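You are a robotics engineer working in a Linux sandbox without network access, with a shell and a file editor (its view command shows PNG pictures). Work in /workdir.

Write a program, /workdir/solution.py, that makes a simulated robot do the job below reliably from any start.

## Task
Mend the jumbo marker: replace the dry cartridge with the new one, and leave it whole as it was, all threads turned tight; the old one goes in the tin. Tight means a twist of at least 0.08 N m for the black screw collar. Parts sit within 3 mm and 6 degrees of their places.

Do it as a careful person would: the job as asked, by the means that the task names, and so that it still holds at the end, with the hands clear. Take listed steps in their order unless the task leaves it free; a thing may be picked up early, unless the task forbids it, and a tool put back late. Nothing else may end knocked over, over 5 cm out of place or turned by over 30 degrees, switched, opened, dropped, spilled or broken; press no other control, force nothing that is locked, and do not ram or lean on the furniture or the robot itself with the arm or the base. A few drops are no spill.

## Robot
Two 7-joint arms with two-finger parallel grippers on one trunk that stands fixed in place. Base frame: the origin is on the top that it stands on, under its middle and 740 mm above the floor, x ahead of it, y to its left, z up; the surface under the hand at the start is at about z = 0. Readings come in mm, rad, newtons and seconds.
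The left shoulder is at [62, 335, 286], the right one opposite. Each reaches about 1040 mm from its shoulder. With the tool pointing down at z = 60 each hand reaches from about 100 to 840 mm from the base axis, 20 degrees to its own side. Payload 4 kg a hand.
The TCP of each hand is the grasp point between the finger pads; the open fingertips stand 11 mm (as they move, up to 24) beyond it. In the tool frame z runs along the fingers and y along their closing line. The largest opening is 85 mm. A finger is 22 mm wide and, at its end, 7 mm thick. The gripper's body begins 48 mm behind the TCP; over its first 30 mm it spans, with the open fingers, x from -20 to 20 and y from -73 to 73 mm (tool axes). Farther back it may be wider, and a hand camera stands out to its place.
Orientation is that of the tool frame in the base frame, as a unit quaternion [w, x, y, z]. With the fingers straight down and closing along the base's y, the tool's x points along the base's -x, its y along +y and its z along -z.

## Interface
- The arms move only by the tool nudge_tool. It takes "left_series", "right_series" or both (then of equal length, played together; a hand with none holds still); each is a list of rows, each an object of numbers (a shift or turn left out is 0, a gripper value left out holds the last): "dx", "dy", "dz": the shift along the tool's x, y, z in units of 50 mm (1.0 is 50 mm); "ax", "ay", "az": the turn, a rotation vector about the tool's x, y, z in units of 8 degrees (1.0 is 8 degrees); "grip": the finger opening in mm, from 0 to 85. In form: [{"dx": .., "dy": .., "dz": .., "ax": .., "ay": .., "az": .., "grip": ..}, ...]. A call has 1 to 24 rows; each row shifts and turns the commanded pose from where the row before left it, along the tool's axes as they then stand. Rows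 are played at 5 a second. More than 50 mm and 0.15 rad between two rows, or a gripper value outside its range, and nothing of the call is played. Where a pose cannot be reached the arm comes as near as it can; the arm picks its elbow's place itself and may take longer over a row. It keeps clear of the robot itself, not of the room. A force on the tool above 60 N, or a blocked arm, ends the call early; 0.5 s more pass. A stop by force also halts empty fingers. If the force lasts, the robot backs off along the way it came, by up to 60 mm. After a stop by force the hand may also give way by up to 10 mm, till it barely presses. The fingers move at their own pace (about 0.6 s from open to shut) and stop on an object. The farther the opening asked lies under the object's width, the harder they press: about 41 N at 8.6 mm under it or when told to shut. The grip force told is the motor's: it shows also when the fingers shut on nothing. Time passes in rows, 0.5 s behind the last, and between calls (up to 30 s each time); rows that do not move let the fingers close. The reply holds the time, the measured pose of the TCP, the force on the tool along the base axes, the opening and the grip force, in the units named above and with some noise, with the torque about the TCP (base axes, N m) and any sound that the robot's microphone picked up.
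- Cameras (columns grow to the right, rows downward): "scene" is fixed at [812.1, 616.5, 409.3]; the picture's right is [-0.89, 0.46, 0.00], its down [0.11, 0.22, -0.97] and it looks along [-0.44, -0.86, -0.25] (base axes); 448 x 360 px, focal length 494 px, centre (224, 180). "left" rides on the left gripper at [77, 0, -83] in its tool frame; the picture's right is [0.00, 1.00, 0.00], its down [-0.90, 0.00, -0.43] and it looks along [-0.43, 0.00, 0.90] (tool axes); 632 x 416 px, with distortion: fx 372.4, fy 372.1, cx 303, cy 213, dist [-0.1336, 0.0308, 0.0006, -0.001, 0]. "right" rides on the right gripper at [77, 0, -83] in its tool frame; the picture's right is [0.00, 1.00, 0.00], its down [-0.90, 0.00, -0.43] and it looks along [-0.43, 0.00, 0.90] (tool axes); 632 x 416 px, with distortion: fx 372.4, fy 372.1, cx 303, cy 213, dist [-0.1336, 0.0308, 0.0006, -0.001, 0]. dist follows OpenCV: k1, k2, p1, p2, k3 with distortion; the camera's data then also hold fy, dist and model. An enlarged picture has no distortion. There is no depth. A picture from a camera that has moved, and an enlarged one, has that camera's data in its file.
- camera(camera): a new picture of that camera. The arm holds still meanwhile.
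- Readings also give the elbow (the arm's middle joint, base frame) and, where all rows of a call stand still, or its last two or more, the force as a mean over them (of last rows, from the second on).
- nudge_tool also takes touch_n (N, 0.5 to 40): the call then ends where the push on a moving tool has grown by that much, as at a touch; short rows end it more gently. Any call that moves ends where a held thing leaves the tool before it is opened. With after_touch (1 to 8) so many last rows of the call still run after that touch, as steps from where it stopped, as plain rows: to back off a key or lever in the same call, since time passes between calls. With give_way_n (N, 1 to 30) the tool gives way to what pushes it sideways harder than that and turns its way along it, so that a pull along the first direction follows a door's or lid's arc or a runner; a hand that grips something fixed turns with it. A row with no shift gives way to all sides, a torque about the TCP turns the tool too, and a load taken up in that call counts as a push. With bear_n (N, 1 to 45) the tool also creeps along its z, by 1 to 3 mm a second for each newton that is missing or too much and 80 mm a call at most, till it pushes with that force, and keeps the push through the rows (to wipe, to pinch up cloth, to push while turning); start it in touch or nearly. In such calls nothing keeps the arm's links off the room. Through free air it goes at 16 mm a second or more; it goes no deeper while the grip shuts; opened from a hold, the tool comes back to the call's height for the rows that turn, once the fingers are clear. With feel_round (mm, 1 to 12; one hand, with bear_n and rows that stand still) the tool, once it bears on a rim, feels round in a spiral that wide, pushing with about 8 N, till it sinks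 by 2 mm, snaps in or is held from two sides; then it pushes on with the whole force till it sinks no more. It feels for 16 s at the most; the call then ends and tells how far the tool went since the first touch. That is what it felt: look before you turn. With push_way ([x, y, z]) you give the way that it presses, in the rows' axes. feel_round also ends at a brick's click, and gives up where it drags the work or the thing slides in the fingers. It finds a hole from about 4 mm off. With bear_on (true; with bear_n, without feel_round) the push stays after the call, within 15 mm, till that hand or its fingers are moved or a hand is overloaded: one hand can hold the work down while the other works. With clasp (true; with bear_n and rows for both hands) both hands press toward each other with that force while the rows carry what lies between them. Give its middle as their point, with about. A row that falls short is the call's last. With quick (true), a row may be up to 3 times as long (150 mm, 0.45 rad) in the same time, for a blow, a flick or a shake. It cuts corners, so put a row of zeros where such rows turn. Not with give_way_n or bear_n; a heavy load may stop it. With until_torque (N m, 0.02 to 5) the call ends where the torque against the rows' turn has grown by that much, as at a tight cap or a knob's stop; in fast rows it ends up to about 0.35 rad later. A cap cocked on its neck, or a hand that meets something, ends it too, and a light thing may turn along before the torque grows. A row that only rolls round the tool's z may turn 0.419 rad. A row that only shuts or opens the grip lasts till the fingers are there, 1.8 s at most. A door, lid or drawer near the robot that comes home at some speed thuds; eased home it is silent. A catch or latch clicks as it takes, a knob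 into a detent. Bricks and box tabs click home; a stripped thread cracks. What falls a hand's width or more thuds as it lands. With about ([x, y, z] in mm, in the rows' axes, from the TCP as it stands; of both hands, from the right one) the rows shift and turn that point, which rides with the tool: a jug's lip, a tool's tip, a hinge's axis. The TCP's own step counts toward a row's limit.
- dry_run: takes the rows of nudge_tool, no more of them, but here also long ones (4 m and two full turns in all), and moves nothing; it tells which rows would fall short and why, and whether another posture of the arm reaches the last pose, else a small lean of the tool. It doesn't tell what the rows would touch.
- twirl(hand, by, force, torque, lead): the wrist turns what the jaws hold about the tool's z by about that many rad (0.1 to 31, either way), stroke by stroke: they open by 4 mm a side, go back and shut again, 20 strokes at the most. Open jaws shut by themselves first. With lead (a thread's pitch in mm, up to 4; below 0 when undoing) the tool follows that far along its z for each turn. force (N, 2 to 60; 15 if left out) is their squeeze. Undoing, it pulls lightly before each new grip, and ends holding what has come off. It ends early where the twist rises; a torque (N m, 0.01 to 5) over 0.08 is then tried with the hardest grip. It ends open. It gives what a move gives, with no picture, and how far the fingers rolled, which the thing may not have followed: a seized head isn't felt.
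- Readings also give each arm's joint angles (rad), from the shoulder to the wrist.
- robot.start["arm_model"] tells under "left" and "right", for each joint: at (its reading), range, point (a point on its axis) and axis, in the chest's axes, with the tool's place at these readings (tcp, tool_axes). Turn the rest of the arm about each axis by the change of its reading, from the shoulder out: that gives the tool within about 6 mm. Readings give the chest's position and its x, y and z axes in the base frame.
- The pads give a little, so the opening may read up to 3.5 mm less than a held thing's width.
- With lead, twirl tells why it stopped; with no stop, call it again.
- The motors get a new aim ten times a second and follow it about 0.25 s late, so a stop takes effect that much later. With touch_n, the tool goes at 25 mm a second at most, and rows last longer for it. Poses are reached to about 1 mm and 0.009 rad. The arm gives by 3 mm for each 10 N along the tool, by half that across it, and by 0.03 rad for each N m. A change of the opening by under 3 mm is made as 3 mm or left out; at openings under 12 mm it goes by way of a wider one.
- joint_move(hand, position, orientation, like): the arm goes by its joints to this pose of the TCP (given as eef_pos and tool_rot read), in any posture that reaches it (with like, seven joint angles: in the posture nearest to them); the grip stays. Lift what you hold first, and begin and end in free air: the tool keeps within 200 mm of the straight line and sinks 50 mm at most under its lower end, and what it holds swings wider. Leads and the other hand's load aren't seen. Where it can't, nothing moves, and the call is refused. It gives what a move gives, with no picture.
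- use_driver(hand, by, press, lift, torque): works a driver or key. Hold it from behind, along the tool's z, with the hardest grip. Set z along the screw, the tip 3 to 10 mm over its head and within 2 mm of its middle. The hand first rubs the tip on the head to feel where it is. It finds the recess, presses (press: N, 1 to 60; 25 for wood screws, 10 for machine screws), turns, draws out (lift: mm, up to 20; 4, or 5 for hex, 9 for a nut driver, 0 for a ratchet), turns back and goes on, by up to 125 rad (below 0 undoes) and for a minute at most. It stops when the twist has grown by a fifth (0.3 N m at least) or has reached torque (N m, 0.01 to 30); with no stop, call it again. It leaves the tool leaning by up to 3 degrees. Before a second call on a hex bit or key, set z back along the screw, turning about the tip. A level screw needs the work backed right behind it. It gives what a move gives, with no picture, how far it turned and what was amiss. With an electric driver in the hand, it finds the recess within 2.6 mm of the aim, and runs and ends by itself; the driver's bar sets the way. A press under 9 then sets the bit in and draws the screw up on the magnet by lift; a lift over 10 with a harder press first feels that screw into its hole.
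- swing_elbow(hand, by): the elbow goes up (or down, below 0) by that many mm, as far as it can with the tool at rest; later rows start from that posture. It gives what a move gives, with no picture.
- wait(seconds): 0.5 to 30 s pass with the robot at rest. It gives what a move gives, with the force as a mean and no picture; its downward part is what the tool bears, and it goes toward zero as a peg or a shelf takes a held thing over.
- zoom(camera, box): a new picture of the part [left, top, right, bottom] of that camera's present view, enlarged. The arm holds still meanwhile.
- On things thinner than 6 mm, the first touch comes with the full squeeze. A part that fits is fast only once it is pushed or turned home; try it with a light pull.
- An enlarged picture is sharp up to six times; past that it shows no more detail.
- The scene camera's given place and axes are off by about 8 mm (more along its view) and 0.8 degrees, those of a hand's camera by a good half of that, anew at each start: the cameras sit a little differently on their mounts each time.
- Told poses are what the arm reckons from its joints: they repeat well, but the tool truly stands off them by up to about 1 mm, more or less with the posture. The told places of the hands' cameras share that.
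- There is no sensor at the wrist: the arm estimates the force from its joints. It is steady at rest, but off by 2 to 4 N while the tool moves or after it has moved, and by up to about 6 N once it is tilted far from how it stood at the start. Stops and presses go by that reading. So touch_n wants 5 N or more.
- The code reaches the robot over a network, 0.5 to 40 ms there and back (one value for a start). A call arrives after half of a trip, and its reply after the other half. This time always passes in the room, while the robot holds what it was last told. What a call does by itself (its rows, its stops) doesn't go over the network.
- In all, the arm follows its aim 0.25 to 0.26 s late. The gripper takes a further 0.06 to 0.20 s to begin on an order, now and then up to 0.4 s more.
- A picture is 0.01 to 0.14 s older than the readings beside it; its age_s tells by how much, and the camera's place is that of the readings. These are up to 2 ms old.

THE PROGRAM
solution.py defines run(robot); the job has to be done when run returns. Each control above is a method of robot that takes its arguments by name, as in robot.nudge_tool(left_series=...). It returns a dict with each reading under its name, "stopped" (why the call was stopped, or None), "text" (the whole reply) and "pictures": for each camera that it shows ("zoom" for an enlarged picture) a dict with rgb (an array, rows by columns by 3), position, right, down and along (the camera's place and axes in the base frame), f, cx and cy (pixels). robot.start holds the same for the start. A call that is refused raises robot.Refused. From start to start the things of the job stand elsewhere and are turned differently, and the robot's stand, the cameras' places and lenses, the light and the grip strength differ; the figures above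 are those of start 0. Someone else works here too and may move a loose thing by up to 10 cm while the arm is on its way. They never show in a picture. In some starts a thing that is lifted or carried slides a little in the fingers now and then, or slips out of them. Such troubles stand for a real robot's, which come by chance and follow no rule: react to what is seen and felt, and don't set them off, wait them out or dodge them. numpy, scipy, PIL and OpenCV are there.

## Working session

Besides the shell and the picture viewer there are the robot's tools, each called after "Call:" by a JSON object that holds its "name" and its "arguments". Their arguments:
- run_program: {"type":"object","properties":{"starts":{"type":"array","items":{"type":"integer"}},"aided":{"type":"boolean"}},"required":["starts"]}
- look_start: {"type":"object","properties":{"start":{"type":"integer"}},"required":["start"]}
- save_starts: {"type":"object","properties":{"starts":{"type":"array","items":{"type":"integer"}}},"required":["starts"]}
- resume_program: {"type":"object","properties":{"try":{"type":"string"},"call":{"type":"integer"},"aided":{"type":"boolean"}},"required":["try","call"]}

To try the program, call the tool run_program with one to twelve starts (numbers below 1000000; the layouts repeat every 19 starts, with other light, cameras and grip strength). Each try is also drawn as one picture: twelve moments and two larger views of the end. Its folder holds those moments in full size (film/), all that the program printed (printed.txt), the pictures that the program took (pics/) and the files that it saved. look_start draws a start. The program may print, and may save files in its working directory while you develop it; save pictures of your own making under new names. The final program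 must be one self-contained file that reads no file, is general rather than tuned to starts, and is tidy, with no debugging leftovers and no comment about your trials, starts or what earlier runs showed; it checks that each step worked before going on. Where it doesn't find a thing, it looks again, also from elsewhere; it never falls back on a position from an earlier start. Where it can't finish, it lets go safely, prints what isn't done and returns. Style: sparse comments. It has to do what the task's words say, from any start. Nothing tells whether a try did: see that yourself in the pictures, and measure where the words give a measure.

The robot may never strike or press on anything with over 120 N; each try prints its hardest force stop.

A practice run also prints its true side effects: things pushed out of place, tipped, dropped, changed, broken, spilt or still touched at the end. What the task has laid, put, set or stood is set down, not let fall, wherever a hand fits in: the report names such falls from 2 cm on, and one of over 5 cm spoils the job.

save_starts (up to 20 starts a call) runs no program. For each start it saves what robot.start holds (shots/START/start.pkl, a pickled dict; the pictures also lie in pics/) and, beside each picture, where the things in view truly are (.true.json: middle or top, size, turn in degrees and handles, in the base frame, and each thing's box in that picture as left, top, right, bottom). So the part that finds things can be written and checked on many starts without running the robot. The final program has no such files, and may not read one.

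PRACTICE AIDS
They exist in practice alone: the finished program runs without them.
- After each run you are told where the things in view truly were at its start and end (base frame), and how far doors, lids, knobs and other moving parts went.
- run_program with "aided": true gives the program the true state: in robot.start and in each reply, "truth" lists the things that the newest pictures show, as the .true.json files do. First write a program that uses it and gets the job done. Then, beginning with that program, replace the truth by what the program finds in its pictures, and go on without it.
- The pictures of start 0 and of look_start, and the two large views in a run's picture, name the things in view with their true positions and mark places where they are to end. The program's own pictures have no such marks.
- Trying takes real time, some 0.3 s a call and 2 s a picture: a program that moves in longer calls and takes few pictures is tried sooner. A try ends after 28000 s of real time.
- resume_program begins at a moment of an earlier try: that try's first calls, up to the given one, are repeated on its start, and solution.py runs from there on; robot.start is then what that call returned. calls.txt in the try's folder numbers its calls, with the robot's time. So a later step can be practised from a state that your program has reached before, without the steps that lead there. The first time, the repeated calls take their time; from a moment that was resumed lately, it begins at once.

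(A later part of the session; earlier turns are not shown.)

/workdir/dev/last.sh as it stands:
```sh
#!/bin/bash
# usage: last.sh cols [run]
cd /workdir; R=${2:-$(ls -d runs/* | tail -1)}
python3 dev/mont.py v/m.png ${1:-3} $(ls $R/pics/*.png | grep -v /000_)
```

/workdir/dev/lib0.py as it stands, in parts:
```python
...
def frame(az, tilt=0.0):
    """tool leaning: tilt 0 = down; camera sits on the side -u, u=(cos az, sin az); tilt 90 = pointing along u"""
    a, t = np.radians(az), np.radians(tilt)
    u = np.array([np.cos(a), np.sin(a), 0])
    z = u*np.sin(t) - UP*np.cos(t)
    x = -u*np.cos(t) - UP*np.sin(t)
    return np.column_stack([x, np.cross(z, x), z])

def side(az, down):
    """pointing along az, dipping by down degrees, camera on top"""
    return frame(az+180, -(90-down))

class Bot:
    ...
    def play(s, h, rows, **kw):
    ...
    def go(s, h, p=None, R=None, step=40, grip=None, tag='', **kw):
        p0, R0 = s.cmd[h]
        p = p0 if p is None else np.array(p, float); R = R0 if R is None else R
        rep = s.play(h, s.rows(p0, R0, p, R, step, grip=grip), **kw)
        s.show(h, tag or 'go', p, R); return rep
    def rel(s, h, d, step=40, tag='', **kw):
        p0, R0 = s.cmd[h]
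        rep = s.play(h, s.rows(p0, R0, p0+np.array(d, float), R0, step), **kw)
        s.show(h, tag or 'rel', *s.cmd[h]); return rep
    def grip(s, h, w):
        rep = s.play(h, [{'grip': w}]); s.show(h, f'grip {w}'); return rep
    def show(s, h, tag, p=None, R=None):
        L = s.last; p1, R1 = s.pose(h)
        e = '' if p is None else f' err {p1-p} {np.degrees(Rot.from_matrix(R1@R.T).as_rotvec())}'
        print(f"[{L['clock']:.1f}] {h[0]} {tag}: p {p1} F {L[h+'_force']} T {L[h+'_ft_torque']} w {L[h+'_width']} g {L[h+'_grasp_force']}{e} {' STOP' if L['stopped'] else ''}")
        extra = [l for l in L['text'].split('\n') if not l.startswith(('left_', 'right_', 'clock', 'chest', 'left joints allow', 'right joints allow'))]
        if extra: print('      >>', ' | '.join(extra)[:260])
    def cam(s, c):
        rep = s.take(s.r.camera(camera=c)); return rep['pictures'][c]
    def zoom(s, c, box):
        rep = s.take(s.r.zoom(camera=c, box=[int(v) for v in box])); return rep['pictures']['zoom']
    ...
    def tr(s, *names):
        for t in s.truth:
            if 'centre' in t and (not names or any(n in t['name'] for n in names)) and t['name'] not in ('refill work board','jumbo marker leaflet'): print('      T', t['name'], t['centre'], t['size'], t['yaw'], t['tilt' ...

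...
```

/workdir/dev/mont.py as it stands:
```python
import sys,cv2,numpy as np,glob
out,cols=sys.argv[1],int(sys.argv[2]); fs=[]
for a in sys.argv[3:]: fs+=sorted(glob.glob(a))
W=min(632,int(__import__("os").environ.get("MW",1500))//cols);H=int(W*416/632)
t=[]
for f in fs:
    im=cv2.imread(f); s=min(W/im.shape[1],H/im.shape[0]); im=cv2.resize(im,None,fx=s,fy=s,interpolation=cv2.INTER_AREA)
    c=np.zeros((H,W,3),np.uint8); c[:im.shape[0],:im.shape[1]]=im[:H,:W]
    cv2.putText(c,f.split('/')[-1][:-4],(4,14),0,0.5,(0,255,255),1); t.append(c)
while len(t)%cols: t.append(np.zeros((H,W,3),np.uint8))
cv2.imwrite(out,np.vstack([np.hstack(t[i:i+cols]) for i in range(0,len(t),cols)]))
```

View /workdir/v/m.png

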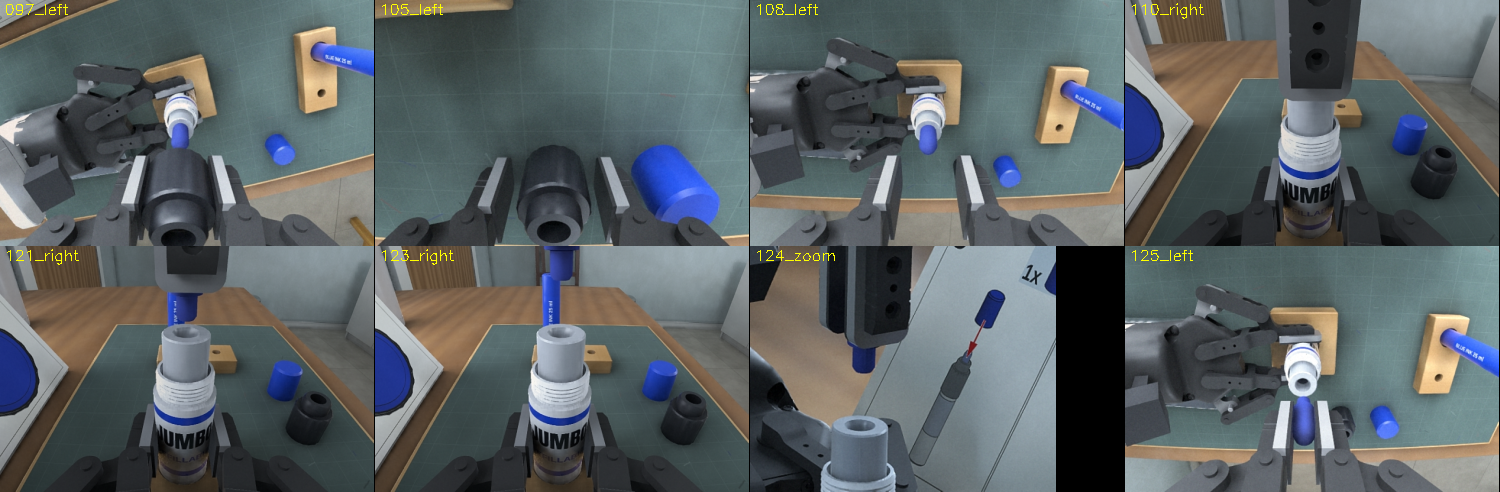

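```bash
cd /workdir; cat > dev/e6.py <<'EOF'
def run(robot):
    b = Bot(robot)
    T = {t['name']: np.array(t['centre']) for t in b.truth if 'centre' in t}
    M = T['jumbo marker cap']*[1,1,0]; C = M+[-6,170,0]
    b.go('right', [400, -330, 330], frame(0), tag='park')
    for p,az in [(M+[0,60,300],0),(M+[0,0,215],0),(M+[0,30,230],90),(C+[0,0,215],90),(C+[0,-60,250],135),(M+[0,0,215],135),(M+[0,0,215],45),(C+[0,0,175],0),(C+[20,0,175],-45),(M+[0,0,215],-45)]:
        b.go('left', p, frame(az)); print(b.last['left_joint angles'])
        c = b.cam('left')
        b.play('left',[{},{}]); b.show('left','settled',*b.cmd['left'])
EOF
cat dev/lib0.py dev/e6.py > solution.py
```

```text
(no output)
```

Call:
{"name": "run_program", "arguments": {"starts": [0,7,9], "aided": true}}

```text
start 0: the program ran to its end; ended at 33 s after 31 calls; force stops 0; side effects: none; picture: runs/008_start0/film.png
truly, at the start (base frame, mm): cartridge middle [424.0, 170.0, 69.0], turned 90.0 degrees; black screw collar middle [430.0, 0.0, 122.0], turned 90.0 degrees; jumbo marker cap middle [430.0, 0.0, 150.0], turned 90.0 degrees; tin top [460.0, -210.0, 13.0], turned 90.0 degrees; tin middle [460.0, -210.0, 23.0], turned 90.0 degrees; jumbo marker barrel middle [430.0, 0.0, 63.0], turned 90.0 degrees; jumbo marker leaflet middle [184.0, -44.0, 133.0], turned 92.0 degrees; refill work board middle [460.0, 0.0, 22.0], turned 90.0 degrees
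truly, at the end (base frame, mm): cartridge middle [424.0, 170.0, 69.0], turned 90.0 degrees; black screw collar middle [430.0, 0.0, 122.0], turned 90.0 degrees; jumbo marker cap middle [430.0, 0.0, 150.0], turned 90.0 degrees; tin top [460.0, -210.0, 13.0], turned 90.0 degrees; jumbo marker barrel middle [430.0, 0.0, 63.0], turned 90.0 degrees; refill work board middle [460.0, 0.0, 22.0], turned 90.0 degrees; jumbo marker leaflet middle [184.0, -44.0, 133.0], turned 92.0 degrees; tin middle [460.0, -210.0, 23.0], turned 90.0 degrees
29.4 230.9] F [-0.6, -0.2, -0.4] T [-0.02, -0.1, 0.0] w 85.3 g 0.0 err [ 0.3 -0.6  0.9] [-0.24  0.08  0.16] 
[0.84, 0.463, 0.25, 1.517, -0.124, 1.176, 1.0]
[11.5] l settled: p [430.3  29.4 230.5] F [-0.7, -0.2, -0.4] T [-0.03, -0.1, 0.0] w 85.3 g 0.0 err [ 0.3 -0.6  0.5] [-0.08  0.08 -0.08] 
[12.9] l go: p [424.1 170.5 215.4] F [0.2, -0.2, -0.1] T [0.1, 0.06, 0.1] w 85.3 g 0.1 err [0.1 0.5 0.4] [-0.24  0.08 -0.08] 
[0.644, 0.311, 0.307, 1.812, -0.113, 1.035, 1.281]
[13.9] l settled: p [424.2 170.4 215.3] F [0.3, -0.3, -0.2] T [0.08, 0.07, 0.09] w 85.3 g 0.1 err [0.2 0.4 0.3] [-0.08  0.08 -0.08] 
[15.8] l go: p [424.5 109.7 251.2] F [0.5, -0.4, -0.2] T [0.03, 0.07, -0.06] w 85.3 g 0.0 err [ 0.5 -0.3  1.2] [-0.02  0.26 -0.03] 
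[0.846, 0.342, 0.421, 1.651, -0.15, 1.183, 0.396]
[16.7] l settled: p [424.5 110.1 251.1] F [0.4, -0.4, -0.3] T [0.03, 0.06, -0.05] w 85.3 g 0.1 err [0.5 0.1 1.1] [-0.02  0.26 -0.18] 
[18.6] l go: p [430.    0.7 216.3] F [-0.6, -0.1, -0.6] T [0.03, -0.06, -0.04] w 85.3 g 0.0 err [0.  0.7 1.3] [-0.04 -0.11 -0.13] 
[0.972, 0.527, 0.394, 1.482, -0.211, 1.173, 0.243]
[20.3] l settled: p [429.6  -0.2 215.1] F [-0.4, -0.4, -0.2] T [0.05, 0.01, -0.06] w 85.3 g 0.2 err [-0.4 -0.2  0.1] [-0.04 -0.11 -0.13] 
[23.4] l go: p [430.1  -0.1 215.4] F [-0.8, -1.4, 0.2] T [0.28, -0.17, -0.03] w 85.3 g 0.0 err [ 0.1 -0.1  0.4] [ 0.19 -0.17 -0.23] 
[0.73, 0.517, 0.005, 1.468, 0.0, 1.157, 1.634]
[24.3] l settled: p [430.1  -0.1 215.2] F [-0.8, -1.4, 0.1] T [0.29, -0.17, -0.03] w 85.3 g 0.1 err [ 0.1 -0.1  0.2] [ 0.15 -0.06 -0.08] 
[26.2] l go: p [424.1 170.2 175.6] F [-1.7, -0.4, 0.4] T [0.14, -0.37, -0.04] w 85.3 g 0.1 err [0.1 0.2 0.6] [-0.34 -0.23  0.11] 
[0.293, 0.37, -0.152, 1.871, 0.066, 0.902, 2.665]
[27.1] l settled: p [424.1 170.2 175.7] F [-1.6, -0.5, 0.5] T [0.14, -0.36, -0.03] w 85.3 g 0.0 err [0.1 0.2 0.7] [-0.11 -0.23  0.23] 
[29.2] l go: p [444.5 170.2 175.2] F [-0.6, 0.1, 0.7] T [0.07, -0.11, -0.03] w 85.3 g 0.1 err [0.5 0.2 0.2] [-0.04 -0.11  0.08] 
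[-0.197, 0.56, -0.874, 1.791, 0.497, 1.026, 3.058]
[30.1] l settled: p [444.4 169.8 175.4] F [-0.5, 0.7, 0.5] T [-0.03, -0.11, -0.04] w 85.3 g 0.2 err [ 0.4 -0.2  0.4] [ 0.11 -0.04  0.08] 
[31.7] l go: p [430.    0.  214.9] F [0.8, 0.3, -0.5] T [0.04, 0.17, -0.1] w 85.3 g 0.1 err [ 0.   0.  -0.1] [ 0.21 -0.09  0.23] 
[0.206, 0.707, -0.944, 1.443, 0.581, 1.29, 2.724]
[32.6] l settled: p [430.1   0.1 215.7] F [0.5, 0.3, -0.7] T [0.03, 0.15, -0.05] w 85.3 g 0.0 err [0.1 0.1 0.7] [0.   0.   0.08]

start 7: the program ran to its end; ended at 30 s after 31 calls; force stops 0; side effects: none; picture: runs/008_start7/film.png
truly, at the start (base frame, mm): cartridge middle [474.0, 170.0, 69.0], turned 90.0 degrees; black screw collar middle [480.0, 0.0, 122.0], turned 90.0 degrees; jumbo marker cap middle [480.0, 0.0, 150.0], turned 90.0 degrees; tin top [510.0, -210.0, 13.0], turned 90.0 degrees; jumbo marker barrel middle [480.0, 0.0, 63.0], turned 90.0 degrees; jumbo marker leaflet middle [229.0, -17.0, 133.0], turned 88.0 degrees; refill work board middle [510.0, 0.0, 22.0], turned 90.0 degrees; tin middle [510.0, -210.0, 23.0], turned 90.0 degrees
truly, at the end (base frame, mm): cartridge middle [474.0, 170.0, 69.0], turned 90.0 degrees; black screw collar middle [480.0, 0.0, 122.0], turned 90.0 degrees; jumbo marker cap middle [480.0, 0.0, 150.0], turned 90.0 degrees; tin top [510.0, -210.0, 13.0], turned 90.0 degrees; jumbo marker barrel middle [480.0, 0.0, 63.0], turned 90.0 degrees; refill work board middle [510.0, 0.0, 22.0], turned 90.0 degrees; jumbo marker leaflet middle [229.0, -17.0, 133.0], turned 88.0 degrees; tin middle [510.0, -210.0, 23.0], turned 90.0 degrees
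  29.8 230.9] F [1.1, -0.6, 0.3] T [0.24, 0.13, -0.07] w 85.3 g 0.1 err [-0.5 -0.2  0.9] [ 0.    0.16 -0.16] 
[0.45, 0.571, -0.284, 1.351, 0.159, 1.244, 0.831]
[10.7] l settled: p [479.5  29.9 230.8] F [1.4, -0.7, -0.2] T [0.24, 0.19, -0.07] w 85.3 g 0.0 err [-0.5 -0.1  0.8] [ 0.    0.16 -0.16] 
[12.1] l go: p [473.9 170.1 216. ] F [1.0, -0.3, -0.3] T [0.12, 0.13, -0.08] w 85.3 g 0.0 err [-0.1  0.1  1. ] [-0.24  0.08 -0.16] 
[0.162, 0.426, -0.286, 1.644, 0.126, 1.091, 1.091]
[13.0] l settled: p [474.5 169.6 215.4] F [0.4, -1.4, -0.6] T [0.29, 0.03, -0.12] w 85.3 g 0.2 err [ 0.5 -0.4  0.4] [-0.    0.16 -0.16] 
[14.9] l go: p [474.5 109.4 250.5] F [0.1, -0.7, -0.5] T [0.17, -0.04, -0.2] w 85.3 g 0.0 err [ 0.5 -0.6  0.5] [0.04 0.11 0.23] 
[0.401, 0.435, -0.124, 1.491, 0.054, 1.222, 0.25]
[15.9] l settled: p [474.2 109.5 250.5] F [0.2, -0.6, -0.4] T [0.17, -0.03, -0.21] w 85.3 g 0.1 err [ 0.2 -0.5  0.5] [-0.17  0.19 -0.03] 
[17.0] l go: p [479.9  -0.3 215.5] F [0.7, -0.7, 0.0] T [0.25, 0.07, -0.07] w 85.3 g 0.0 err [-0.1 -0.3  0.5] [ 0.19  0.17 -0.03] 
[0.588, 0.613, -0.133, 1.306, 0.08, 1.232, 0.061]
[18.0] l settled: p [479.9   0.1 215.5] F [0.2, -0.4, -0.8] T [0.19, -0.03, 0.01] w 85.3 g 0.0 err [-0.1  0.1  0.5] [-0.17  0.19 -0.03] 
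[21.1] l go: p [480.4   0.2 215.5] F [1.1, -0.5, -1.1] T [0.18, 0.1, 0.05] w 85.3 g 0.0 err [0.4 0.2 0.5] [0.06 0.15 0.13] 
[0.393, 0.661, -0.496, 1.299, 0.309, 1.26, 1.463]
[22.1] l settled: p [480.1  -0.  215.9] F [0.1, -1.9, 0.1] T [0.35, 0.02, 0.07] w 85.3 g 0.1 err [ 0.1 -0.   0.9] [-0.04  0.11  0.03] 
[24.0] l go: p [473.9 170.3 175.9] F [1.2, 0.2, 0.4] T [0.02, 0.01, 0.01] w 85.3 g 0.0 err [-0.1  0.3  0.9] [-0.23 -0.23 -0.11] 
[-0.112, 0.564, -0.723, 1.705, 0.424, 1.03, 2.388]
[25.0] l settled: p [474.  169.8 175.9] F [0.6, 0.2, 0.4] T [0.0, -0.01, -0.03] w 85.3 g 0.2 err [-0.  -0.2  0.9] [-0.   -0.23  0.11] 
[26.9] l go: p [494.4 170.2 175.6] F [-0.2, 0.5, 0.0] T [0.07, 0.08, 0.11] w 85.3 g 0.1 err [0.4 0.2 0.6] [-0.04 -0.11 -0.03] 
[-0.244, 0.717, -1.005, 1.632, 0.651, 1.161, 3.007]
[27.9] l settled: p [494.2 170.1 175.6] F [-0.1, 0.5, 0.4] T [0.09, 0.1, 0.09] w 85.3 g 0.1 err [0.2 0.1 0.6] [ 0.06 -0.15  0.08] 
[29.4] l go: p [479.9  -0.5 215.6] F [0.9, -1.0, -0.1] T [0.18, 0.22, -0.1] w 85.3 g 0.1 err [-0.1 -0.5  0.6] [ 0.21 -0.09  0.08] 
[0.183, 0.812, -1.0, 1.29, 0.672, 1.388, 2.775]
[30.3] l settled: p [480.1  -0.2 215.5] F [1.4, 0.0, 0.7] T [0.09, 0.16, -0.15] w 85.3 g 0.1 err [ 0.1 -0.2  0.5] [ 0.06 -0.15  0.08]

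start 9: the program ran to its end; ended at 33 s after 31 calls; force stops 0; side effects: none; picture: runs/008_start9/film.png
truly, at the start (base frame, mm): cartridge middle [424.0, 170.0, 69.0], turned 90.0 degrees; black screw collar middle [430.0, 0.0, 122.0], turned 90.0 degrees; jumbo marker cap middle [430.0, 0.0, 150.0], turned 90.0 degrees; tin top [460.0, -210.0, 13.0], turned 90.0 degrees; jumbo marker barrel middle [430.0, 0.0, 63.0], turned 90.0 degrees; jumbo marker leaflet middle [172.0, 25.0, 133.0], turned 92.0 degrees; tin middle [460.0, -210.0, 23.0], turned 90.0 degrees; refill work board middle [460.0, 0.0, 22.0], turned 90.0 degrees
truly, at the end (base frame, mm): cartridge middle [424.0, 170.0, 69.0], turned 90.0 degrees; black screw collar middle [430.0, 0.0, 122.0], turned 90.0 degrees; jumbo marker cap middle [430.0, 0.0, 150.0], turned 90.0 degrees; tin top [460.0, -210.0, 13.0], turned 90.0 degrees; jumbo marker barrel middle [430.0, 0.0, 63.0], turned 90.0 degrees; refill work board middle [460.0, 0.0, 22.0], turned 90.0 degrees; jumbo marker leaflet middle [172.0, 25.0, 133.0], turned 92.0 degrees; tin middle [460.0, -210.0, 23.0], turned 90.0 degrees
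229.8] F [0.3, -1.0, -0.3] T [0.17, 0.03, -0.16] w 85.1 g 0.0 err [ 0.2 -0.3 -0.2] [ 0.08 -0.08  0.  ] 
[0.564, 0.473, -0.176, 1.504, 0.089, 1.175, 0.813]
[12.3] l settled: p [430.2  29.8 230.1] F [0.3, -1.0, -0.1] T [0.17, 0.03, -0.16] w 85.1 g 0.1 err [ 0.2 -0.2  0.1] [ 0.08 -0.08  0.  ] 
[13.8] l go: p [424.1 170.3 215.4] F [0.9, -2.0, -1.3] T [0.48, 0.04, -0.06] w 85.1 g 0.1 err [0.1 0.3 0.4] [-0.   -0.16  0.  ] 
[0.314, 0.314, -0.126, 1.799, 0.045, 1.03, 1.114]
[14.7] l settled: p [424.1 169.8 215.2] F [0.9, -2.0, -1.4] T [0.48, 0.04, -0.06] w 85.1 g 0.0 err [ 0.1 -0.2  0.2] [ 0.08 -0.08  0.  ] 
[16.7] l go: p [424.1 109.7 249.7] F [1.2, -1.0, 0.0] T [0.29, 0.1, -0.11] w 85.1 g 0.1 err [ 0.1 -0.3 -0.3] [ 0.    0.   -0.03] 
[0.538, 0.332, -0.005, 1.646, 0.002, 1.164, 0.243]
[17.6] l settled: p [424.1 110.  249.9] F [1.2, -1.1, 0.0] T [0.29, 0.09, -0.11] w 85.1 g 0.1 err [ 0.1  0.  -0.1] [ 0.    0.   -0.13] 
[19.5] l go: p [431.    0.7 215.8] F [0.4, -0.2, -0.2] T [0.14, -0.18, -0.04] w 85.1 g 0.0 err [1.  0.7 0.8] [ 0.    0.   -0.13] 
[0.7, 0.518, -0.037, 1.466, 0.019, 1.157, 0.047]
[21.1] l settled: p [430.1  -0.1 215.6] F [1.4, -0.3, -0.4] T [0.17, -0.06, -0.08] w 85.1 g 0.0 err [ 0.1 -0.1  0.6] [ 0.    0.   -0.13] 
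[24.2] l go: p [430.5  -0.  215.5] F [1.3, -1.5, -0.6] T [0.31, 0.19, -0.24] w 85.1 g 0.1 err [ 0.5 -0.   0.5] [ 0.19 -0.17 -0.08] 
[0.482, 0.555, -0.4, 1.456, 0.229, 1.175, 1.443]
[25.2] l settled: p [430.4   0.1 215.2] F [1.3, -1.3, -0.5] T [0.28, 0.18, -0.25] w 85.1 g 0.0 err [0.4 0.1 0.2] [ 0.19 -0.17  0.03] 
[27.1] l go: p [424.2 170.2 174.9] F [-0.1, -1.3, -0.6] T [0.3, -0.08, -0.01] w 85.1 g 0.0 err [ 0.2  0.2 -0.1] [-0.11  0.11 -0.23] 
[-0.038, 0.442, -0.618, 1.855, 0.309, 0.942, 2.426]
[28.0] l settled: p [424.2 169.8 175. ] F [1.2, -0.4, -1.2] T [0.15, 0.05, -0.01] w 85.1 g 0.1 err [ 0.2 -0.2  0. ] [0.11 0.11 0.  ] 
[29.9] l go: p [444.8 170.  175.5] F [0.6, -0.4, -0.7] T [0.21, 0.23, 0.06] w 85.1 g 0.1 err [0.8 0.  0.5] [ 0.    0.   -0.03] 
[-0.237, 0.593, -0.949, 1.787, 0.55, 1.052, 3.011]
[30.8] l settled: p [444.8 169.8 175.6] F [0.6, -0.4, -0.8] T [0.21, 0.23, 0.06] w 85.1 g 0.1 err [ 0.8 -0.2  0.6] [0.   0.   0.08] 
[32.3] l go: p [430.2  -0.2 214.8] F [1.0, 0.2, -0.5] T [-0.01, 0.07, -0.1] w 85.1 g 0.1 err [ 0.2 -0.2 -0.2] [0.15 0.06 0.23] 
[0.204, 0.709, -0.948, 1.443, 0.583, 1.292, 2.724]
[33.2] l settled: p [430.   -0.2 215. ] F [0.9, 1.1, -0.4] T [-0.09, 0.05, -0.1] w 85.1 g 0.1 err [ 0.  -0.2  0. ] [0.   0.   0.08]
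```

```bash
cd /workdir; ls runs; R=$(ls -d runs/* | tail -1); cat $R/pics/003_left.json; dev/last.sh 4
```

```text
001_start0
003_start0
004_start0
005_start0
006_start0
007_start0
008_start0
008_start7
008_start9
{"position": [353.4, 59.7, 383.1], "right": [-0.0004, 1.0, -0.0004], "down": [0.9026, 0.0005, 0.4304], "along": [0.4305, -0.0002, -0.9026], "f": 372.4, "cx": 303.0, "cy": 213.0, "fy": 372.1, "dist": [-0.1336, 0.0308, 0.0006, -0.001, 0], "model": "radial", "age_s": 0.034}
```

View /workdir/v/m.png

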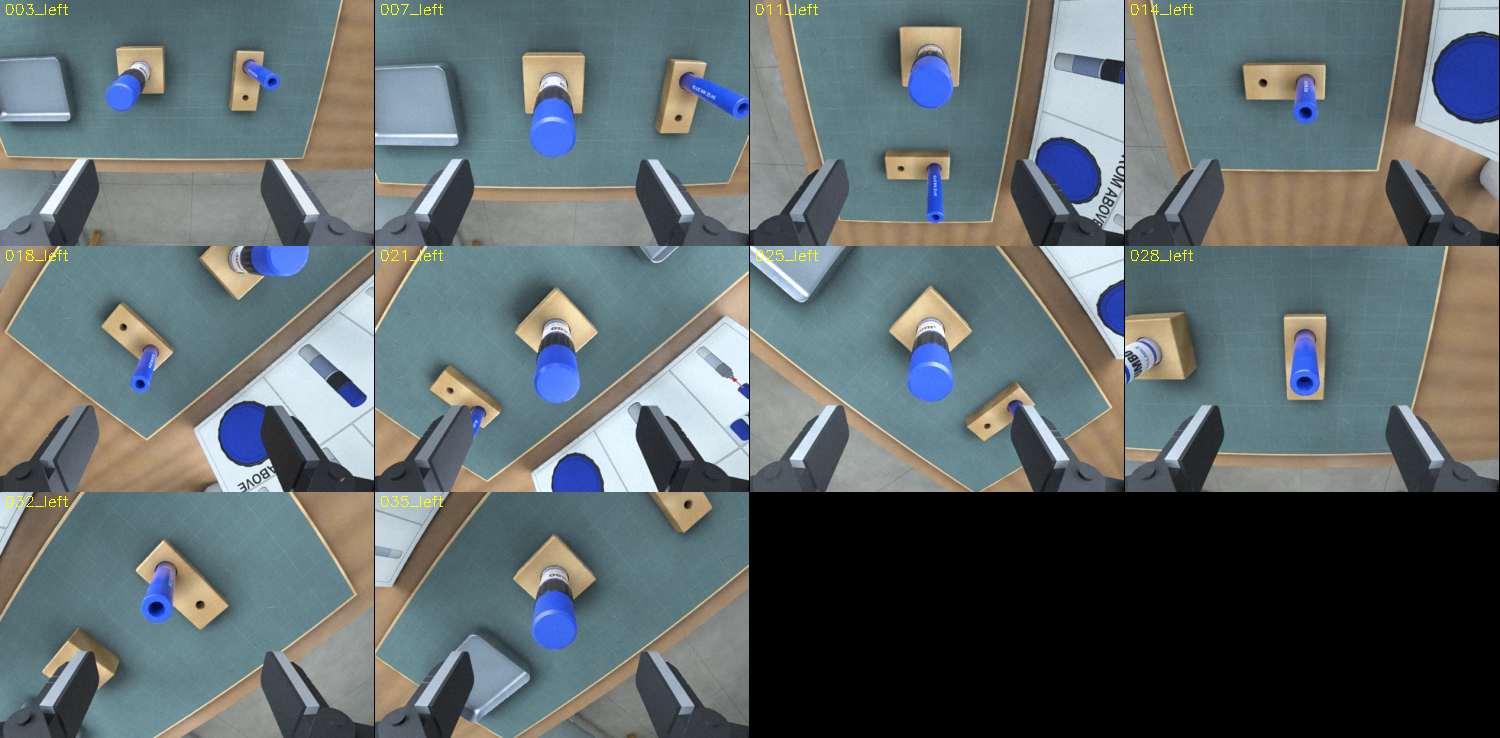

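```bash
cd /workdir; cat > dev/vis0.py <<'EOF'
import numpy as np, cv2, json, glob
from scipy.spatial.transform import Rotation as Rot
from scipy.optimize import least_squares
np.set_printoptions(precision=2, suppress=True, linewidth=170)

def load(f):
    d = json.load(open(f[:-4]+'.json')); d['rgb'] = cv2.imread(f)[..., ::-1]; return d

class View:
    def __init__(s, pic):
        s.rgb = pic['rgb'].astype(np.float32)
        s.pos = np.array(pic['position'], float)
        s.axes = Rot.from_matrix(np.array([pic['right'], pic['down'], pic['along']])).as_matrix()
        s.f = np.array([pic['f'], pic.get('fy', pic['f'])]); s.c = np.array([pic['cx'], pic['cy']])
        s.dist = np.array(pic.get('dist', np.zeros(5)), float)
        r, g, b = s.rgb.transpose(2, 0, 1)
        s.feat = dict(blue=b-(r+g)/2, wood=r-b, grey=(r+g+b)/3)
    def project(s, P, m):
        d = ((P-s.pos)@s.axes.T - m[:3])@Rot.from_rotvec(np.radians(m[3:6])).as_matrix()
        x, y = d[..., 0]/d[..., 2], d[..., 1]/d[..., 2]
        k1, k2, p1, p2, k3 = s.dist; r2 = np.minimum(x*x+y*y, 2); k = 1+k1*r2+k2*r2*r2
        fs = 1+(m[6]/100 if len(m) > 6 else 0); off = m[7:9] if len(m) > 7 else 0
        return np.stack([x*k+2*p1*x*y+p2*(r2+2*x*x), y*k+p1*(r2+2*y*y)+2*p2*x*y], -1)*s.f*fs+s.c+off

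def lathe(prof, n=48):
    a = np.arange(n)*2*np.pi/n
    return np.vstack([np.c_[r*np.cos(a), r*np.sin(a), np.full(n, z)] for r, z in prof])

def box(a, b, z0, z1, r):
    c = np.array([[sx*(a-r), sy*(b-r), z] for sx in (-1, 1) for sy in (-1, 1) for z in (z0+r, z1-r)])
    d = np.array([[i, j, k] for i in (-1, 0, 1) for j in (-1, 0, 1) for k in (-1, 0, 1) if i or j or k], float)
    d /= np.linalg.norm(d, axis=1)[:, None]
    return (c[:, None]+r*d).reshape(-1, 3)

def place(P, x, y, yaw=0):
    c, s = np.cos(np.radians(yaw)), np.sin(np.radians(yaw))
    return P@np.array([[c, s, 0], [-s, c, 0], [0, 0, 1]])+[x, y, 0]

def outline(v, P, m, gap=3):
    U = v.project(P, m)
    h = cv2.convexHull(U.astype(np.float32), returnPoints=False)[:, 0]
    L = np.linalg.norm(U[np.roll(h, -1)]-U[h], axis=1); cum = np.r_[0, np.cumsum(L)]
    t = np.arange(0, cum[-1], gap); k = np.searchsorted(cum, t, 'right')-1
    i, j, w = h[k], np.roll(h, -1)[k], ((t-cum[k])/L[k])[:, None]
    e = (U[j]-U[i])/L[k][:, None]
    return i, j, w, np.c_[e[:, 1], -e[:, 0]]

def edges(img, U, N, reach, least):
    t = np.arange(-reach-2, reach+2.01, 0.5)
    Q = (U[:, None]+t[None, :, None]*N[:, None]).astype(np.float32)
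    prof = cv2.remap(img, Q[..., 0], Q[..., 1], cv2.INTER_LINEAR, borderMode=cv2.BORDER_CONSTANT, borderValue=np.nan)
    step = sum(prof[:, 4-k:len(t)-4-k]-prof[:, 4+k:len(t)-4+k] for k in (1, 2, 3, 4))/4
    ok = np.isfinite(step).all(1); step = np.nan_to_num(step)
    k = step[:, 1:-1].argmax(1)+1; n = np.arange(len(U))
    a, b, c = step[n, k-1], step[n, k], step[n, k+1]
    ok &= (b > least) & (b >= a) & (b >= c)
    return t[k+4]+0.25*(a-c)/np.minimum(a-2*b+c, -1e-6), ok
EOF
cat > dev/cal0.py <<'EOF'
import sys; sys.path.insert(0,'dev')
from vis0 import *
run=sys.argv[1]; X0=float(sys.argv[2])
V=[View(load(f)) for f in sorted(glob.glob(run+'/pics/*_left.png'))[1:]]
names=dict(mx=0,my=0,mz=0,rx=0,ry=0,rz=0,fs=0,ox=0,oy=0,capx=X0,capy=0,cx=X0-6,cy=170,bx=X0,by=0,yaw=0,ba=35,br=1.5,sx=X0+20,sy=170,sa=50,sb=20,sz=33,hx=X0+46,hy=170,hr=5,capr=15.5,ch=2,cr=10)
K=list(names); q=np.array([names[k] for k in K],float)
def solids(q):
    p=dict(zip(K,q))
    return [('blue',1,place(lathe([(p['capr'],132),(p['capr'],168-p['ch']),(p['capr']-p['ch'],168)]),p['capx'],p['capy']),lambda P:P[:,2]>134),
     ('blue',1,place(lathe([(p['cr'],35),(p['cr'],124.5),(p['cr']-.5,125)]),p['cx'],p['cy']),lambda P:P[:,2]>45),
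     ('wood',1,place(box(p['ba'],p['ba'],9,43,p['br']),p['bx'],p['by'],p['yaw']),lambda P:P[:,2]>20),
     ('wood',1,place(box(p['sa'],p['sb'],9,p['sz'],p['br']),p['sx'],p['sy'],p['yaw']),lambda P:P[:,2]>15),
     ('grey',-1,place(lathe([(p['hr'],p['sz'])]),p['hx'],p['hy']),lambda P:P[:,2]>0)]
q0=q.copy(); sig=np.full(len(q),20.); sig[6:9]=[float(sys.argv[3]),float(sys.argv[4]),float(sys.argv[4])]
for reach in (14,10,6,4,3,2):
    obs=[]
    S=solids(q)
    for v in V:
        for k,(ft,sg,P,keep) in enumerate(S):
            i,j,w,N=outline(v,P,q[:9],3 if k<4 else 2)
            X=P[i]*(1-w)+P[j]*w; U=v.project(X,q[:9])
            t,ok=edges(sg*v.feat[ft],U,N,reach,12); ok&=keep(X)
            if ok.sum()>3: obs.append((v,k,i[ok],j[ok],w[ok],N[ok],(U+t[:,None]*N)[ok]))
    def res(q):
        S=solids(q)
        return np.concatenate([((v.project(S[k][2][i]*(1-w)+S[k][2][j]*w,q[:9])-E)*N).sum(1) for v,k,i,j,w,N,E in obs]+[(q-q0)/sig])
    r=least_squares(res,q,loss='cauchy',f_scale=max(0.5,reach/5),max_nfev=8); q=r.x
print(np.median(abs(r.fun)),len(r.fun),' '.join(f'{k}={x:.2f}' for k,x in zip(K,q)))
ims=[]
S=solids(q)
for v in V:
    im=cv2.resize(v.rgb[...,::-1].astype(np.uint8),None,fx=2,fy=2)
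    for ft,sg,P,keep in S:
        i,j,w,N=outline(v,P,q[:9]); U=v.project(P[i]*(1-w)+P[j]*w,q[:9])
        for u in U: cv2.circle(im,(int(u[0]*2+1),int(u[1]*2+1)),1,(0,0,255),-1)
    ims.append(im)
cv2.imwrite('v/m.png',np.hstack([ims[1][100:600,400:1264],ims[8][100:600,300:900]]))
EOF
for a in "0 430" "7 480" "9 430"; do set -- $a; python3 dev/cal0.py runs/008_start$1 $2 5 5;  python3 dev/cal0.py runs/008_start$1 $2 0.001 0.001; done
```

```text
0.1614069505813136 2060 mx=0.67 my=-0.24 mz=9.09 rx=0.41 ry=-0.08 rz=0.14 fs=-0.12 ox=-0.07 oy=-0.66 capx=429.85 capy=-0.92 cx=423.82 cy=169.19 bx=429.79 by=-0.89 yaw=-0.06 ba=35.13 br=2.29 sx=449.81 sy=169.17 sa=50.15 sb=22.17 sz=28.93 hx=475.92 hy=168.86 hr=5.17 capr=15.17 ch=2.31 cr=9.93
0.1591375948469001 2060 mx=0.67 my=-0.18 mz=8.82 rx=0.32 ry=-0.08 rz=0.15 fs=-0.00 ox=-0.00 oy=-0.00 capx=429.85 capy=-0.92 cx=423.82 cy=169.19 bx=429.78 by=-0.88 yaw=-0.07 ba=35.12 br=2.35 sx=449.82 sy=169.16 sa=50.16 sb=22.19 sz=28.84 hx=475.92 hy=168.84 hr=5.16 capr=15.17 ch=2.28 cr=9.93
0.22775427666934733 2049 mx=3.42 my=-1.18 mz=8.06 rx=0.33 ry=-0.34 rz=0.14 fs=0.21 ox=-2.74 oy=-1.09 capx=480.40 capy=-0.54 cx=474.55 cy=169.33 bx=480.40 by=-0.40 yaw=-0.14 ba=35.23 br=2.43 sx=500.69 sy=169.31 sa=50.29 sb=22.36 sz=28.67 hx=526.97 hy=169.11 hr=5.08 capr=15.20 ch=1.70 cr=10.04
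0.24094348243450409 2046 mx=3.56 my=-1.15 mz=8.81 rx=0.16 ry=0.04 rz=0.15 fs=0.00 ox=-0.00 oy=-0.00 capx=480.37 capy=-0.47 cx=474.58 cy=169.38 bx=480.42 by=-0.40 yaw=-0.14 ba=35.14 br=2.30 sx=500.68 sy=169.29 sa=50.17 sb=22.31 sz=28.80 hx=526.89 hy=169.09 hr=5.06 capr=15.16 ch=1.73 cr=10.02
0.15773323487486487 2038 mx=0.53 my=3.63 mz=8.51 rx=-0.11 ry=-0.53 rz=0.10 fs=0.04 ox=-1.28 oy=-1.69 capx=429.91 capy=-0.95 cx=424.38 cy=169.27 bx=430.06 by=-1.04 yaw=-0.14 ba=35.16 br=2.11 sx=450.49 sy=169.19 sa=50.17 sb=22.19 sz=28.57 hx=476.58 hy=168.90 hr=5.06 capr=15.19 ch=1.78 cr=9.97
0.16980211352431884 2041 mx=0.61 my=3.69 mz=8.66 rx=-0.36 ry=-0.35 rz=0.11 fs=0.00 ox=-0.00 oy=-0.00 capx=429.90 capy=-0.92 cx=424.39 cy=169.29 bx=430.05 by=-1.02 yaw=-0.14 ba=35.14 br=2.14 sx=450.50 sy=169.18 sa=50.13 sb=22.18 sz=28.64 hx=476.56 hy=168.87 hr=5.06 capr=15.18 ch=1.78 cr=9.97
```

View /workdir/v/m.png

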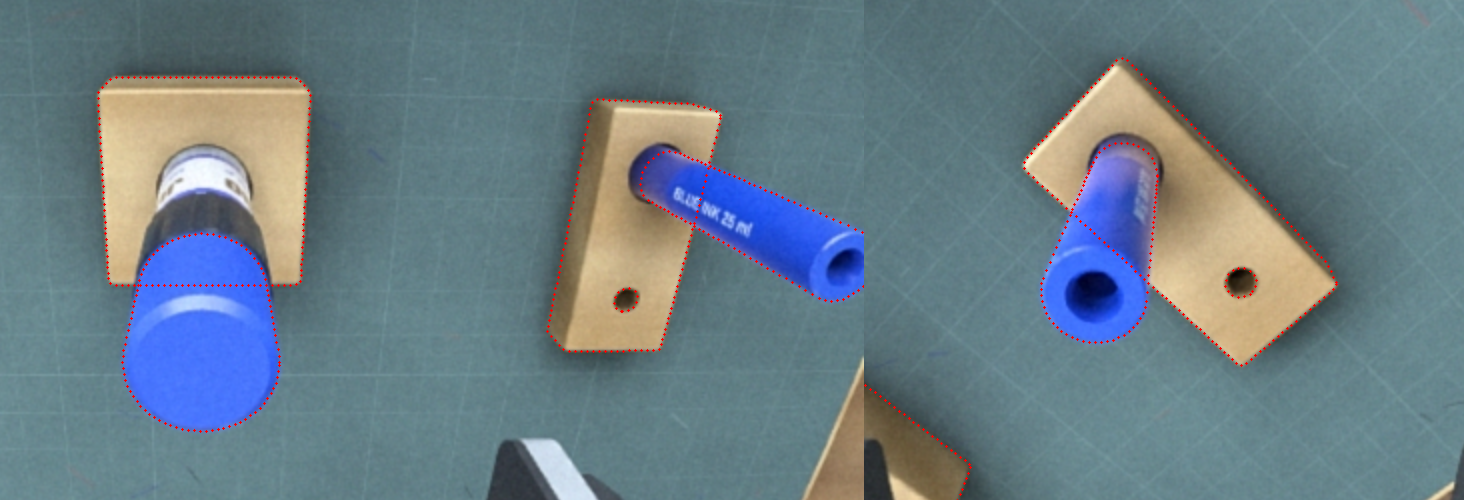

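```bash
cd /workdir; cat >> dev/lib0.py <<'EOF'
_f = open('log.txt','w')
def print(*a):
    _f.write(' '.join(str(x) for x in a)+'\n'); _f.flush()
EOF
cat > dev/e7.py <<'EOF'
def run(robot):
    b = Bot(robot)
    M = np.array([430., -0.9, 0]); R=frame(0); H=M+[46,170,0]; C=M+[-6,170,0]
    b.go('left', H+[0,-40,200], frame(90))
    b.go('left', H+[0,0,200], frame(180))
    b.go('left', H+[0,0,75], frame(180), step=25)
    b.cam('left'); b.cam('right');  b.zoom('scene',[270,240,420,360])
    b.go('left', H+[0,0,45], frame(180), step=3, touch_n=5)
    b.grip('left', 25); b.cam('left'); b.tr('nib')
    b.go('left', H+[0,0,200], frame(180))
    b.go('left', C+[0,0,200], frame(90))
    b.go('left', C+[0,0,200], frame(0), grip=35)
    M = np.array([430., 0, 0])
    b.grip('right', 45)
    Rh = side(90, 0); u = Rh[:,2]
    b.rel('right', [0,-50,0])
    b.go('right', M+[0,-50,126], Rh, grip=40)
    b.cam('right')
    b.go('right', M+[0,-13,126], Rh, step=15)
    b.grip('right', 0); b.cam('right')
    for i in range(3): b.rel('right', [0,0,4])
    b.tr('dry','barrel')
    b.rel('right', [0,0,105], step=15); b.cam('scene'); b.tr('dry','barrel')
    b.go('right', [457,-126,200], frame(-90)); b.cam('right'); b.tr('dry','tin')
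    b.go('right', [457,-126,55], frame(-90)); b.cam('right'); b.cam('scene')
    b.go('right', [457,-126,30], frame(-90), step=3, touch_n=5); b.tr('dry','tin')
    b.grip('right', 35)
    b.go('right', [457,-126,200], frame(-90)); b.cam('right'); b.tr('dry','tin')
    Rh = side(90, 8); u = Rh[:,2]
    b.go('right', M+[0,0,70]-u*120+[0,0,60], Rh, grip=50)
    b.go('right', M+[0,0,70]-u*60, Rh)
    b.go('right', M+[0,0,70]-u*8, Rh, step=15)
    b.grip('right', 0)
    M = np.array([430., -0.9, 0])
    b.go('left', C+[0,0,132], R, step=20)
    b.grip('left', 0)
    b.rel('left', [0,0,30], step=5)
    b.go('left', C+[0,0,255], R)
    b.go('left', M+[0,0,255], R)
    b.go('left', M+[0,0,238], R); b.cam('right'); b.cam('left'); b.tr('cart','barrel')
    b.go('left', M+[0,0,130], R, step=5, touch_n=8); b.cam('right'); b.tr('cart','barrel')
    b.grip('left', 35); b.rel('left',[0,0,60]); b.cam('right'); b.tr('cart','barrel')
EOF
cat dev/lib0.py dev/e7.py > solution.py
```

```text
(no output)
```

Call:
{"name": "resume_program", "arguments": {"try": "007_start0", "call": 104, "aided": true}}

```text
start 0: the program ran to its end; ended at 270 s after 50 calls; force stops 0; side effects: jumbo barrel tipped; jumbo barrel was pushed out of place; picture: runs/009_start0/film.png
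truly, at the start (base frame, mm): cartridge middle [424.0, 170.0, 69.0], turned 90.0 degrees; black screw collar middle [430.0, 0.0, 122.0], turned 90.0 degrees; jumbo marker cap middle [430.0, 0.0, 150.0], turned 90.0 degrees; tin top [460.0, -210.0, 13.0], turned 90.0 degrees; tin middle [460.0, -210.0, 23.0], turned 90.0 degrees; jumbo marker barrel middle [430.0, 0.0, 63.0], turned 90.0 degrees; jumbo marker leaflet middle [184.0, -44.0, 133.0], turned 92.0 degrees; refill work board middle [460.0, 0.0, 22.0], turned 90.0 degrees
truly, at the end (base frame, mm): cartridge middle [450.0, 77.0, 38.0], turned -176.0 degrees; felt nib middle [477.0, 170.0, 37.0], turned -89.0 degrees; black screw collar middle [545.0, 51.0, 30.0], turned 161.0 degrees; jumbo marker cap middle [545.0, 110.0, 27.0], turned 90.0 degrees; dry cartridge middle [461.0, -177.0, 28.0], turned -178.0 degrees; tin top [457.0, -174.0, 13.0], turned 87.0 degrees; refill work board middle [460.0, 0.0, 22.0], turned 90.0 degrees; tin middle [457.0, -174.0, 23.0], turned 87.0 degrees; jumbo marker barrel middle [461.0, -188.0, 28.0], turned -179.0 degrees; jumbo marker leaflet middle [184.0, -44.0, 133.0], turned 92.0 degrees
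```

```bash
cd /workdir; R=$(ls -d runs/* | tail -1); ls $R; cat $R/log.txt | sed -e 's/ T \[[^]]*\]//' -e 's/err.*\] //' | cut -c1-150; tail -1 $R/calls.txt; dev/last.sh 5
```

```text
calls.txt
film
film.png
log.txt
pics
printed.txt
solution.py
[214.7] l go: p [476.9 129.3 199.9] F [0.5, -2.7, -0.8] w 12.0 g 18.8 
[217.9] l go: p [476.8 168.9 200.4] F [0.7, -0.4, -0.3] w 12.0 g 18.6 
[219.7] l go: p [477.  169.   74.4] F [-0.6, -1.1, 1.3] w 12.0 g 18.7 
[222.0] l go: p [476.5 169.5  57.1] F [-0.7, -1.2, 0.9] w 12.0 g 17.9  STOP
      >> stopped in row 9 (left hand): the force on the tool changed by as much as was asked; the commanded pose now lies on the row's line, as far al
[222.9] l grip 25: p [477.4 168.9  56.7] F [-0.8, -0.8, 0.6] w 24.8 g 0.1 
      T felt nib [477.0, 170.0, 37.0] [12.0, 12.0, 36.0] -89.0 0 [19.0, 55.0]
[225.0] l go: p [476.2 167.8 198.5] F [-0.2, -0.1, -1.1] w 24.8 g 0.1 
[228.1] l go: p [424.5 167.8 198.6] F [0.1, -0.8, 0.3] w 24.8 g 0.0 
[231.9] l go: p [424.5 168.  199.1] F [-0.2, -0.5, -1.1] w 34.9 g 0.1 
[232.9] r grip 45: p [430.1  -8.4  71.1] F [1.9, -4.8, -1.9] w 45.1 g 0.2 
[233.8] r rel: p [429.4 -58.7  71.2] F [1.7, -2.8, -2.9] w 45.1 g 0.0 
[234.7] r go: p [430.1 -50.1 126.2] F [2.2, -4.6, -4.1] w 40.3 g 0.1 
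[235.8] r go: p [429.7 -12.4 125.8] F [3.5, -6.6, -4.8] w 40.3 g 0.1 
[236.9] r grip 0: p [430.2 -13.3 125.8] F [2.7, -5.6, -4.4] w 19.5 g 40.6 
[237.7] r rel: p [430.  -13.1 130.1] F [1.6, -4.3, -4.7] w 19.5 g 40.7 
[238.4] r rel: p [429.9 -13.2 134.1] F [2.2, -5.0, -5.8] w 19.5 g 41.0 
[239.1] r rel: p [429.9 -13.  138.4] F [3.0, -5.1, -5.0] w 19.5 g 40.7 
      T dry cartridge [430.0, 0.0, 87.0] [20.0, 20.0, 112.0] 91.0 0 [31.0, 143.0]
      T jumbo marker barrel [430.0, 0.0, 76.0] [30.0, 30.0, 100.0] 91.0 0 [26.0, 126.0]
[241.0] r rel: p [430.2 -13.2 243. ] F [2.5, -5.2, -4.5] w 19.5 g 40.9 
      T dry cartridge [430.0, 0.0, 191.0] [20.0, 20.0, 112.0] 91.0 0 [135.0, 247.0]
      T jumbo marker barrel [430.0, 0.0, 180.0] [30.0, 30.0, 100.0] 91.0 0 [130.0, 230.0]
[244.3] r go: p [ 457.7 -125.9  200.9] F [-0.5, 0.5, 0.4] w 19.5 g 40.9 
      T dry cartridge [458.0, -178.0, 188.0] [20.0, 20.0, 112.0] -160.0 90 [178.0, 198.0]
      T tin [457.0, -174.0, 23.0] [160.0, 110.0, 28.0] 87.0 0 [9.0, 37.0]
[245.6] r go: p [ 456.9 -126.3   54.7] F [-0.4, -0.3, -0.1] w 19.5 g 40.8 
[247.6] r go: p [ 456.8 -125.5   40.3] F [0.9, 0.5, 1.3] w 19.5 g 40.4  STOP
      >> stopped in row 7 (right hand): the force on the tool changed by as much as was asked; the commanded pose now lies on the row's line, as far a
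      T dry cartridge [457.0, -178.0, 28.0] [20.0, 20.0, 112.0] -156.0 90 [18.0, 38.0]
      T tin [457.0, -174.0, 23.0] [160.0, 110.0, 28.0] 87.0 0 [9.0, 37.0]
[248.7] r grip 35: p [ 456.9 -125.6   40.3] F [1.1, 0.3, 1.1] w 35.3 g 0.1 
[250.0] r go: p [ 457.4 -127.1  200.2] F [0.6, -0.2, 0.2] w 35.3 g 0.1 
      T dry cartridge [460.0, -178.0, 28.0] [20.0, 20.0, 112.0] -178.0 90 [15.0, 40.0]
      T tin [457.0, -174.0, 23.0] [160.0, 110.0, 28.0] 87.0 0 [9.0, 37.0]
[254.2] r go: p [ 430.3 -119.3  148.9] F [3.3, -4.7, -3.0] w 50.0 g 0.1  STOP
      >> the right upper arm leant on something, up to 74 N | hardest press of base, trunk or arm so far: 74 N | stops so far: 1 | stopped in row 12 (
[255.6] r go: p [429.7 -59.3  78.3] F [1.3, -4.4, -2.7] w 50.0 g 0.0 
      >> hardest press of base, trunk or arm so far: 74 N | stops so far: 1
[256.9] r go: p [429.9  -7.3  71.4] F [2.1, -4.6, -2.3] w 50.0 g 0.1 
      >> hardest press of base, trunk or arm so far: 74 N | stops so far: 1
[258.2] r grip 0: p [429.7  -7.5  71.4] F [2.2, -4.1, -4.3] w 0.0 g 27.9 
      >> hardest press of base, trunk or arm so far: 74 N | stops so far: 1
[259.5] l go: p [424.6 167.9 130.9] F [-0.3, -1.1, 0.6] w 34.9 g 0.0 
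      >> hardest press of base, trunk or arm so far: 74 N | stops so far: 1
[260.6] l grip 0: p [424.5 167.9 130.9] F [-0.4, -0.9, 0.5] w 19.9 g 40.6 
      >> hardest press of base, trunk or arm so far: 74 N | stops so far: 1
[262.4] l rel: p [424.3 167.7 160.8] F [0.2, -1.3, -1.8] w 19.9 g 40.4 
      >> hardest press of base, trunk or arm so far: 74 N | stops so far: 1
[263.5] l go: p [424.1 167.8 254.1] F [0.4, 0.2, -1.2] w 19.9 g 41.1 
      >> hardest press of base, trunk or arm so far: 74 N | stops so far: 1
[265.0] l go: p [430.5  -2.4 253.3] F [-0.6, -0.5, -0.1] w 19.9 g 41.3 
      >> hardest press of base, trunk or arm so far: 74 N | stops so far: 1
[265.7] l go: p [430.6  -2.4 236.8] F [0.1, 0.2, 1.2] w 19.9 g 40.5 
      >> hardest press of base, trunk or arm so far: 74 N | stops so far: 1
      T cartridge [430.0, -1.0, 175.0] [20.0, 20.0, 112.0] 90.0 1 [119.0, 231.0]
      T dry cartridge [461.0, -177.0, 28.0] [20.0, 20.0, 112.0] -178.0 91 [15.0, 40.0]
      T jumbo marker barrel [461.0, -188.0, 28.0] [30.0, 30.0, 100.0] -179.0 90 [9.0, 46.0]
[268.5] l go: p [431.8  -2.5 196.9] F [0.5, -0.7, 0.8] w 19.9 g 40.8  STOP
      >> hardest press of base, trunk or arm so far: 74 N | stops so far: 1 | stopped in row 11 (left hand): the force on the tool changed by as much 
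      T cartridge [431.0, -1.0, 135.0] [20.0, 20.0, 112.0] 90.0 1 [79.0, 191.0]
      T dry cartridge [461.0, -177.0, 28.0] [20.0, 20.0, 112.0] -178.0 91 [15.0, 40.0]
      T jumbo marker barrel [461.0, -188.0, 28.0] [30.0, 30.0, 100.0] -179.0 90 [9.0, 46.0]
[269.4] l grip 35: p [431.5  -2.4 196.4] F [0.1, -0.9, -0.8] w 34.9 g 0.2 
      >> hardest press of base, trunk or arm so far: 74 N | stops so far: 1
[270.4] l rel: p [431.4  -1.6 256.4] F [-0.1, 0.1, -1.3] w 34.9 g 0.0 
      >> hardest press of base, trunk or arm so far: 74 N | stops so far: 1
      T cartridge [450.0, 77.0, 38.0] [20.0, 20.0, 112.0] -176.0 111 [5.0, 70.0]
      T dry cartridge [461.0, -177.0, 28.0] [20.0, 20.0, 112.0] -178.0 91 [15.0, 40.0]
      T jumbo marker barrel [461.0, -188.0, 28.0] [30.0, 30.0, 100.0] -179.0 90 [9.0, 46.0]
154 270.5 s camera
```

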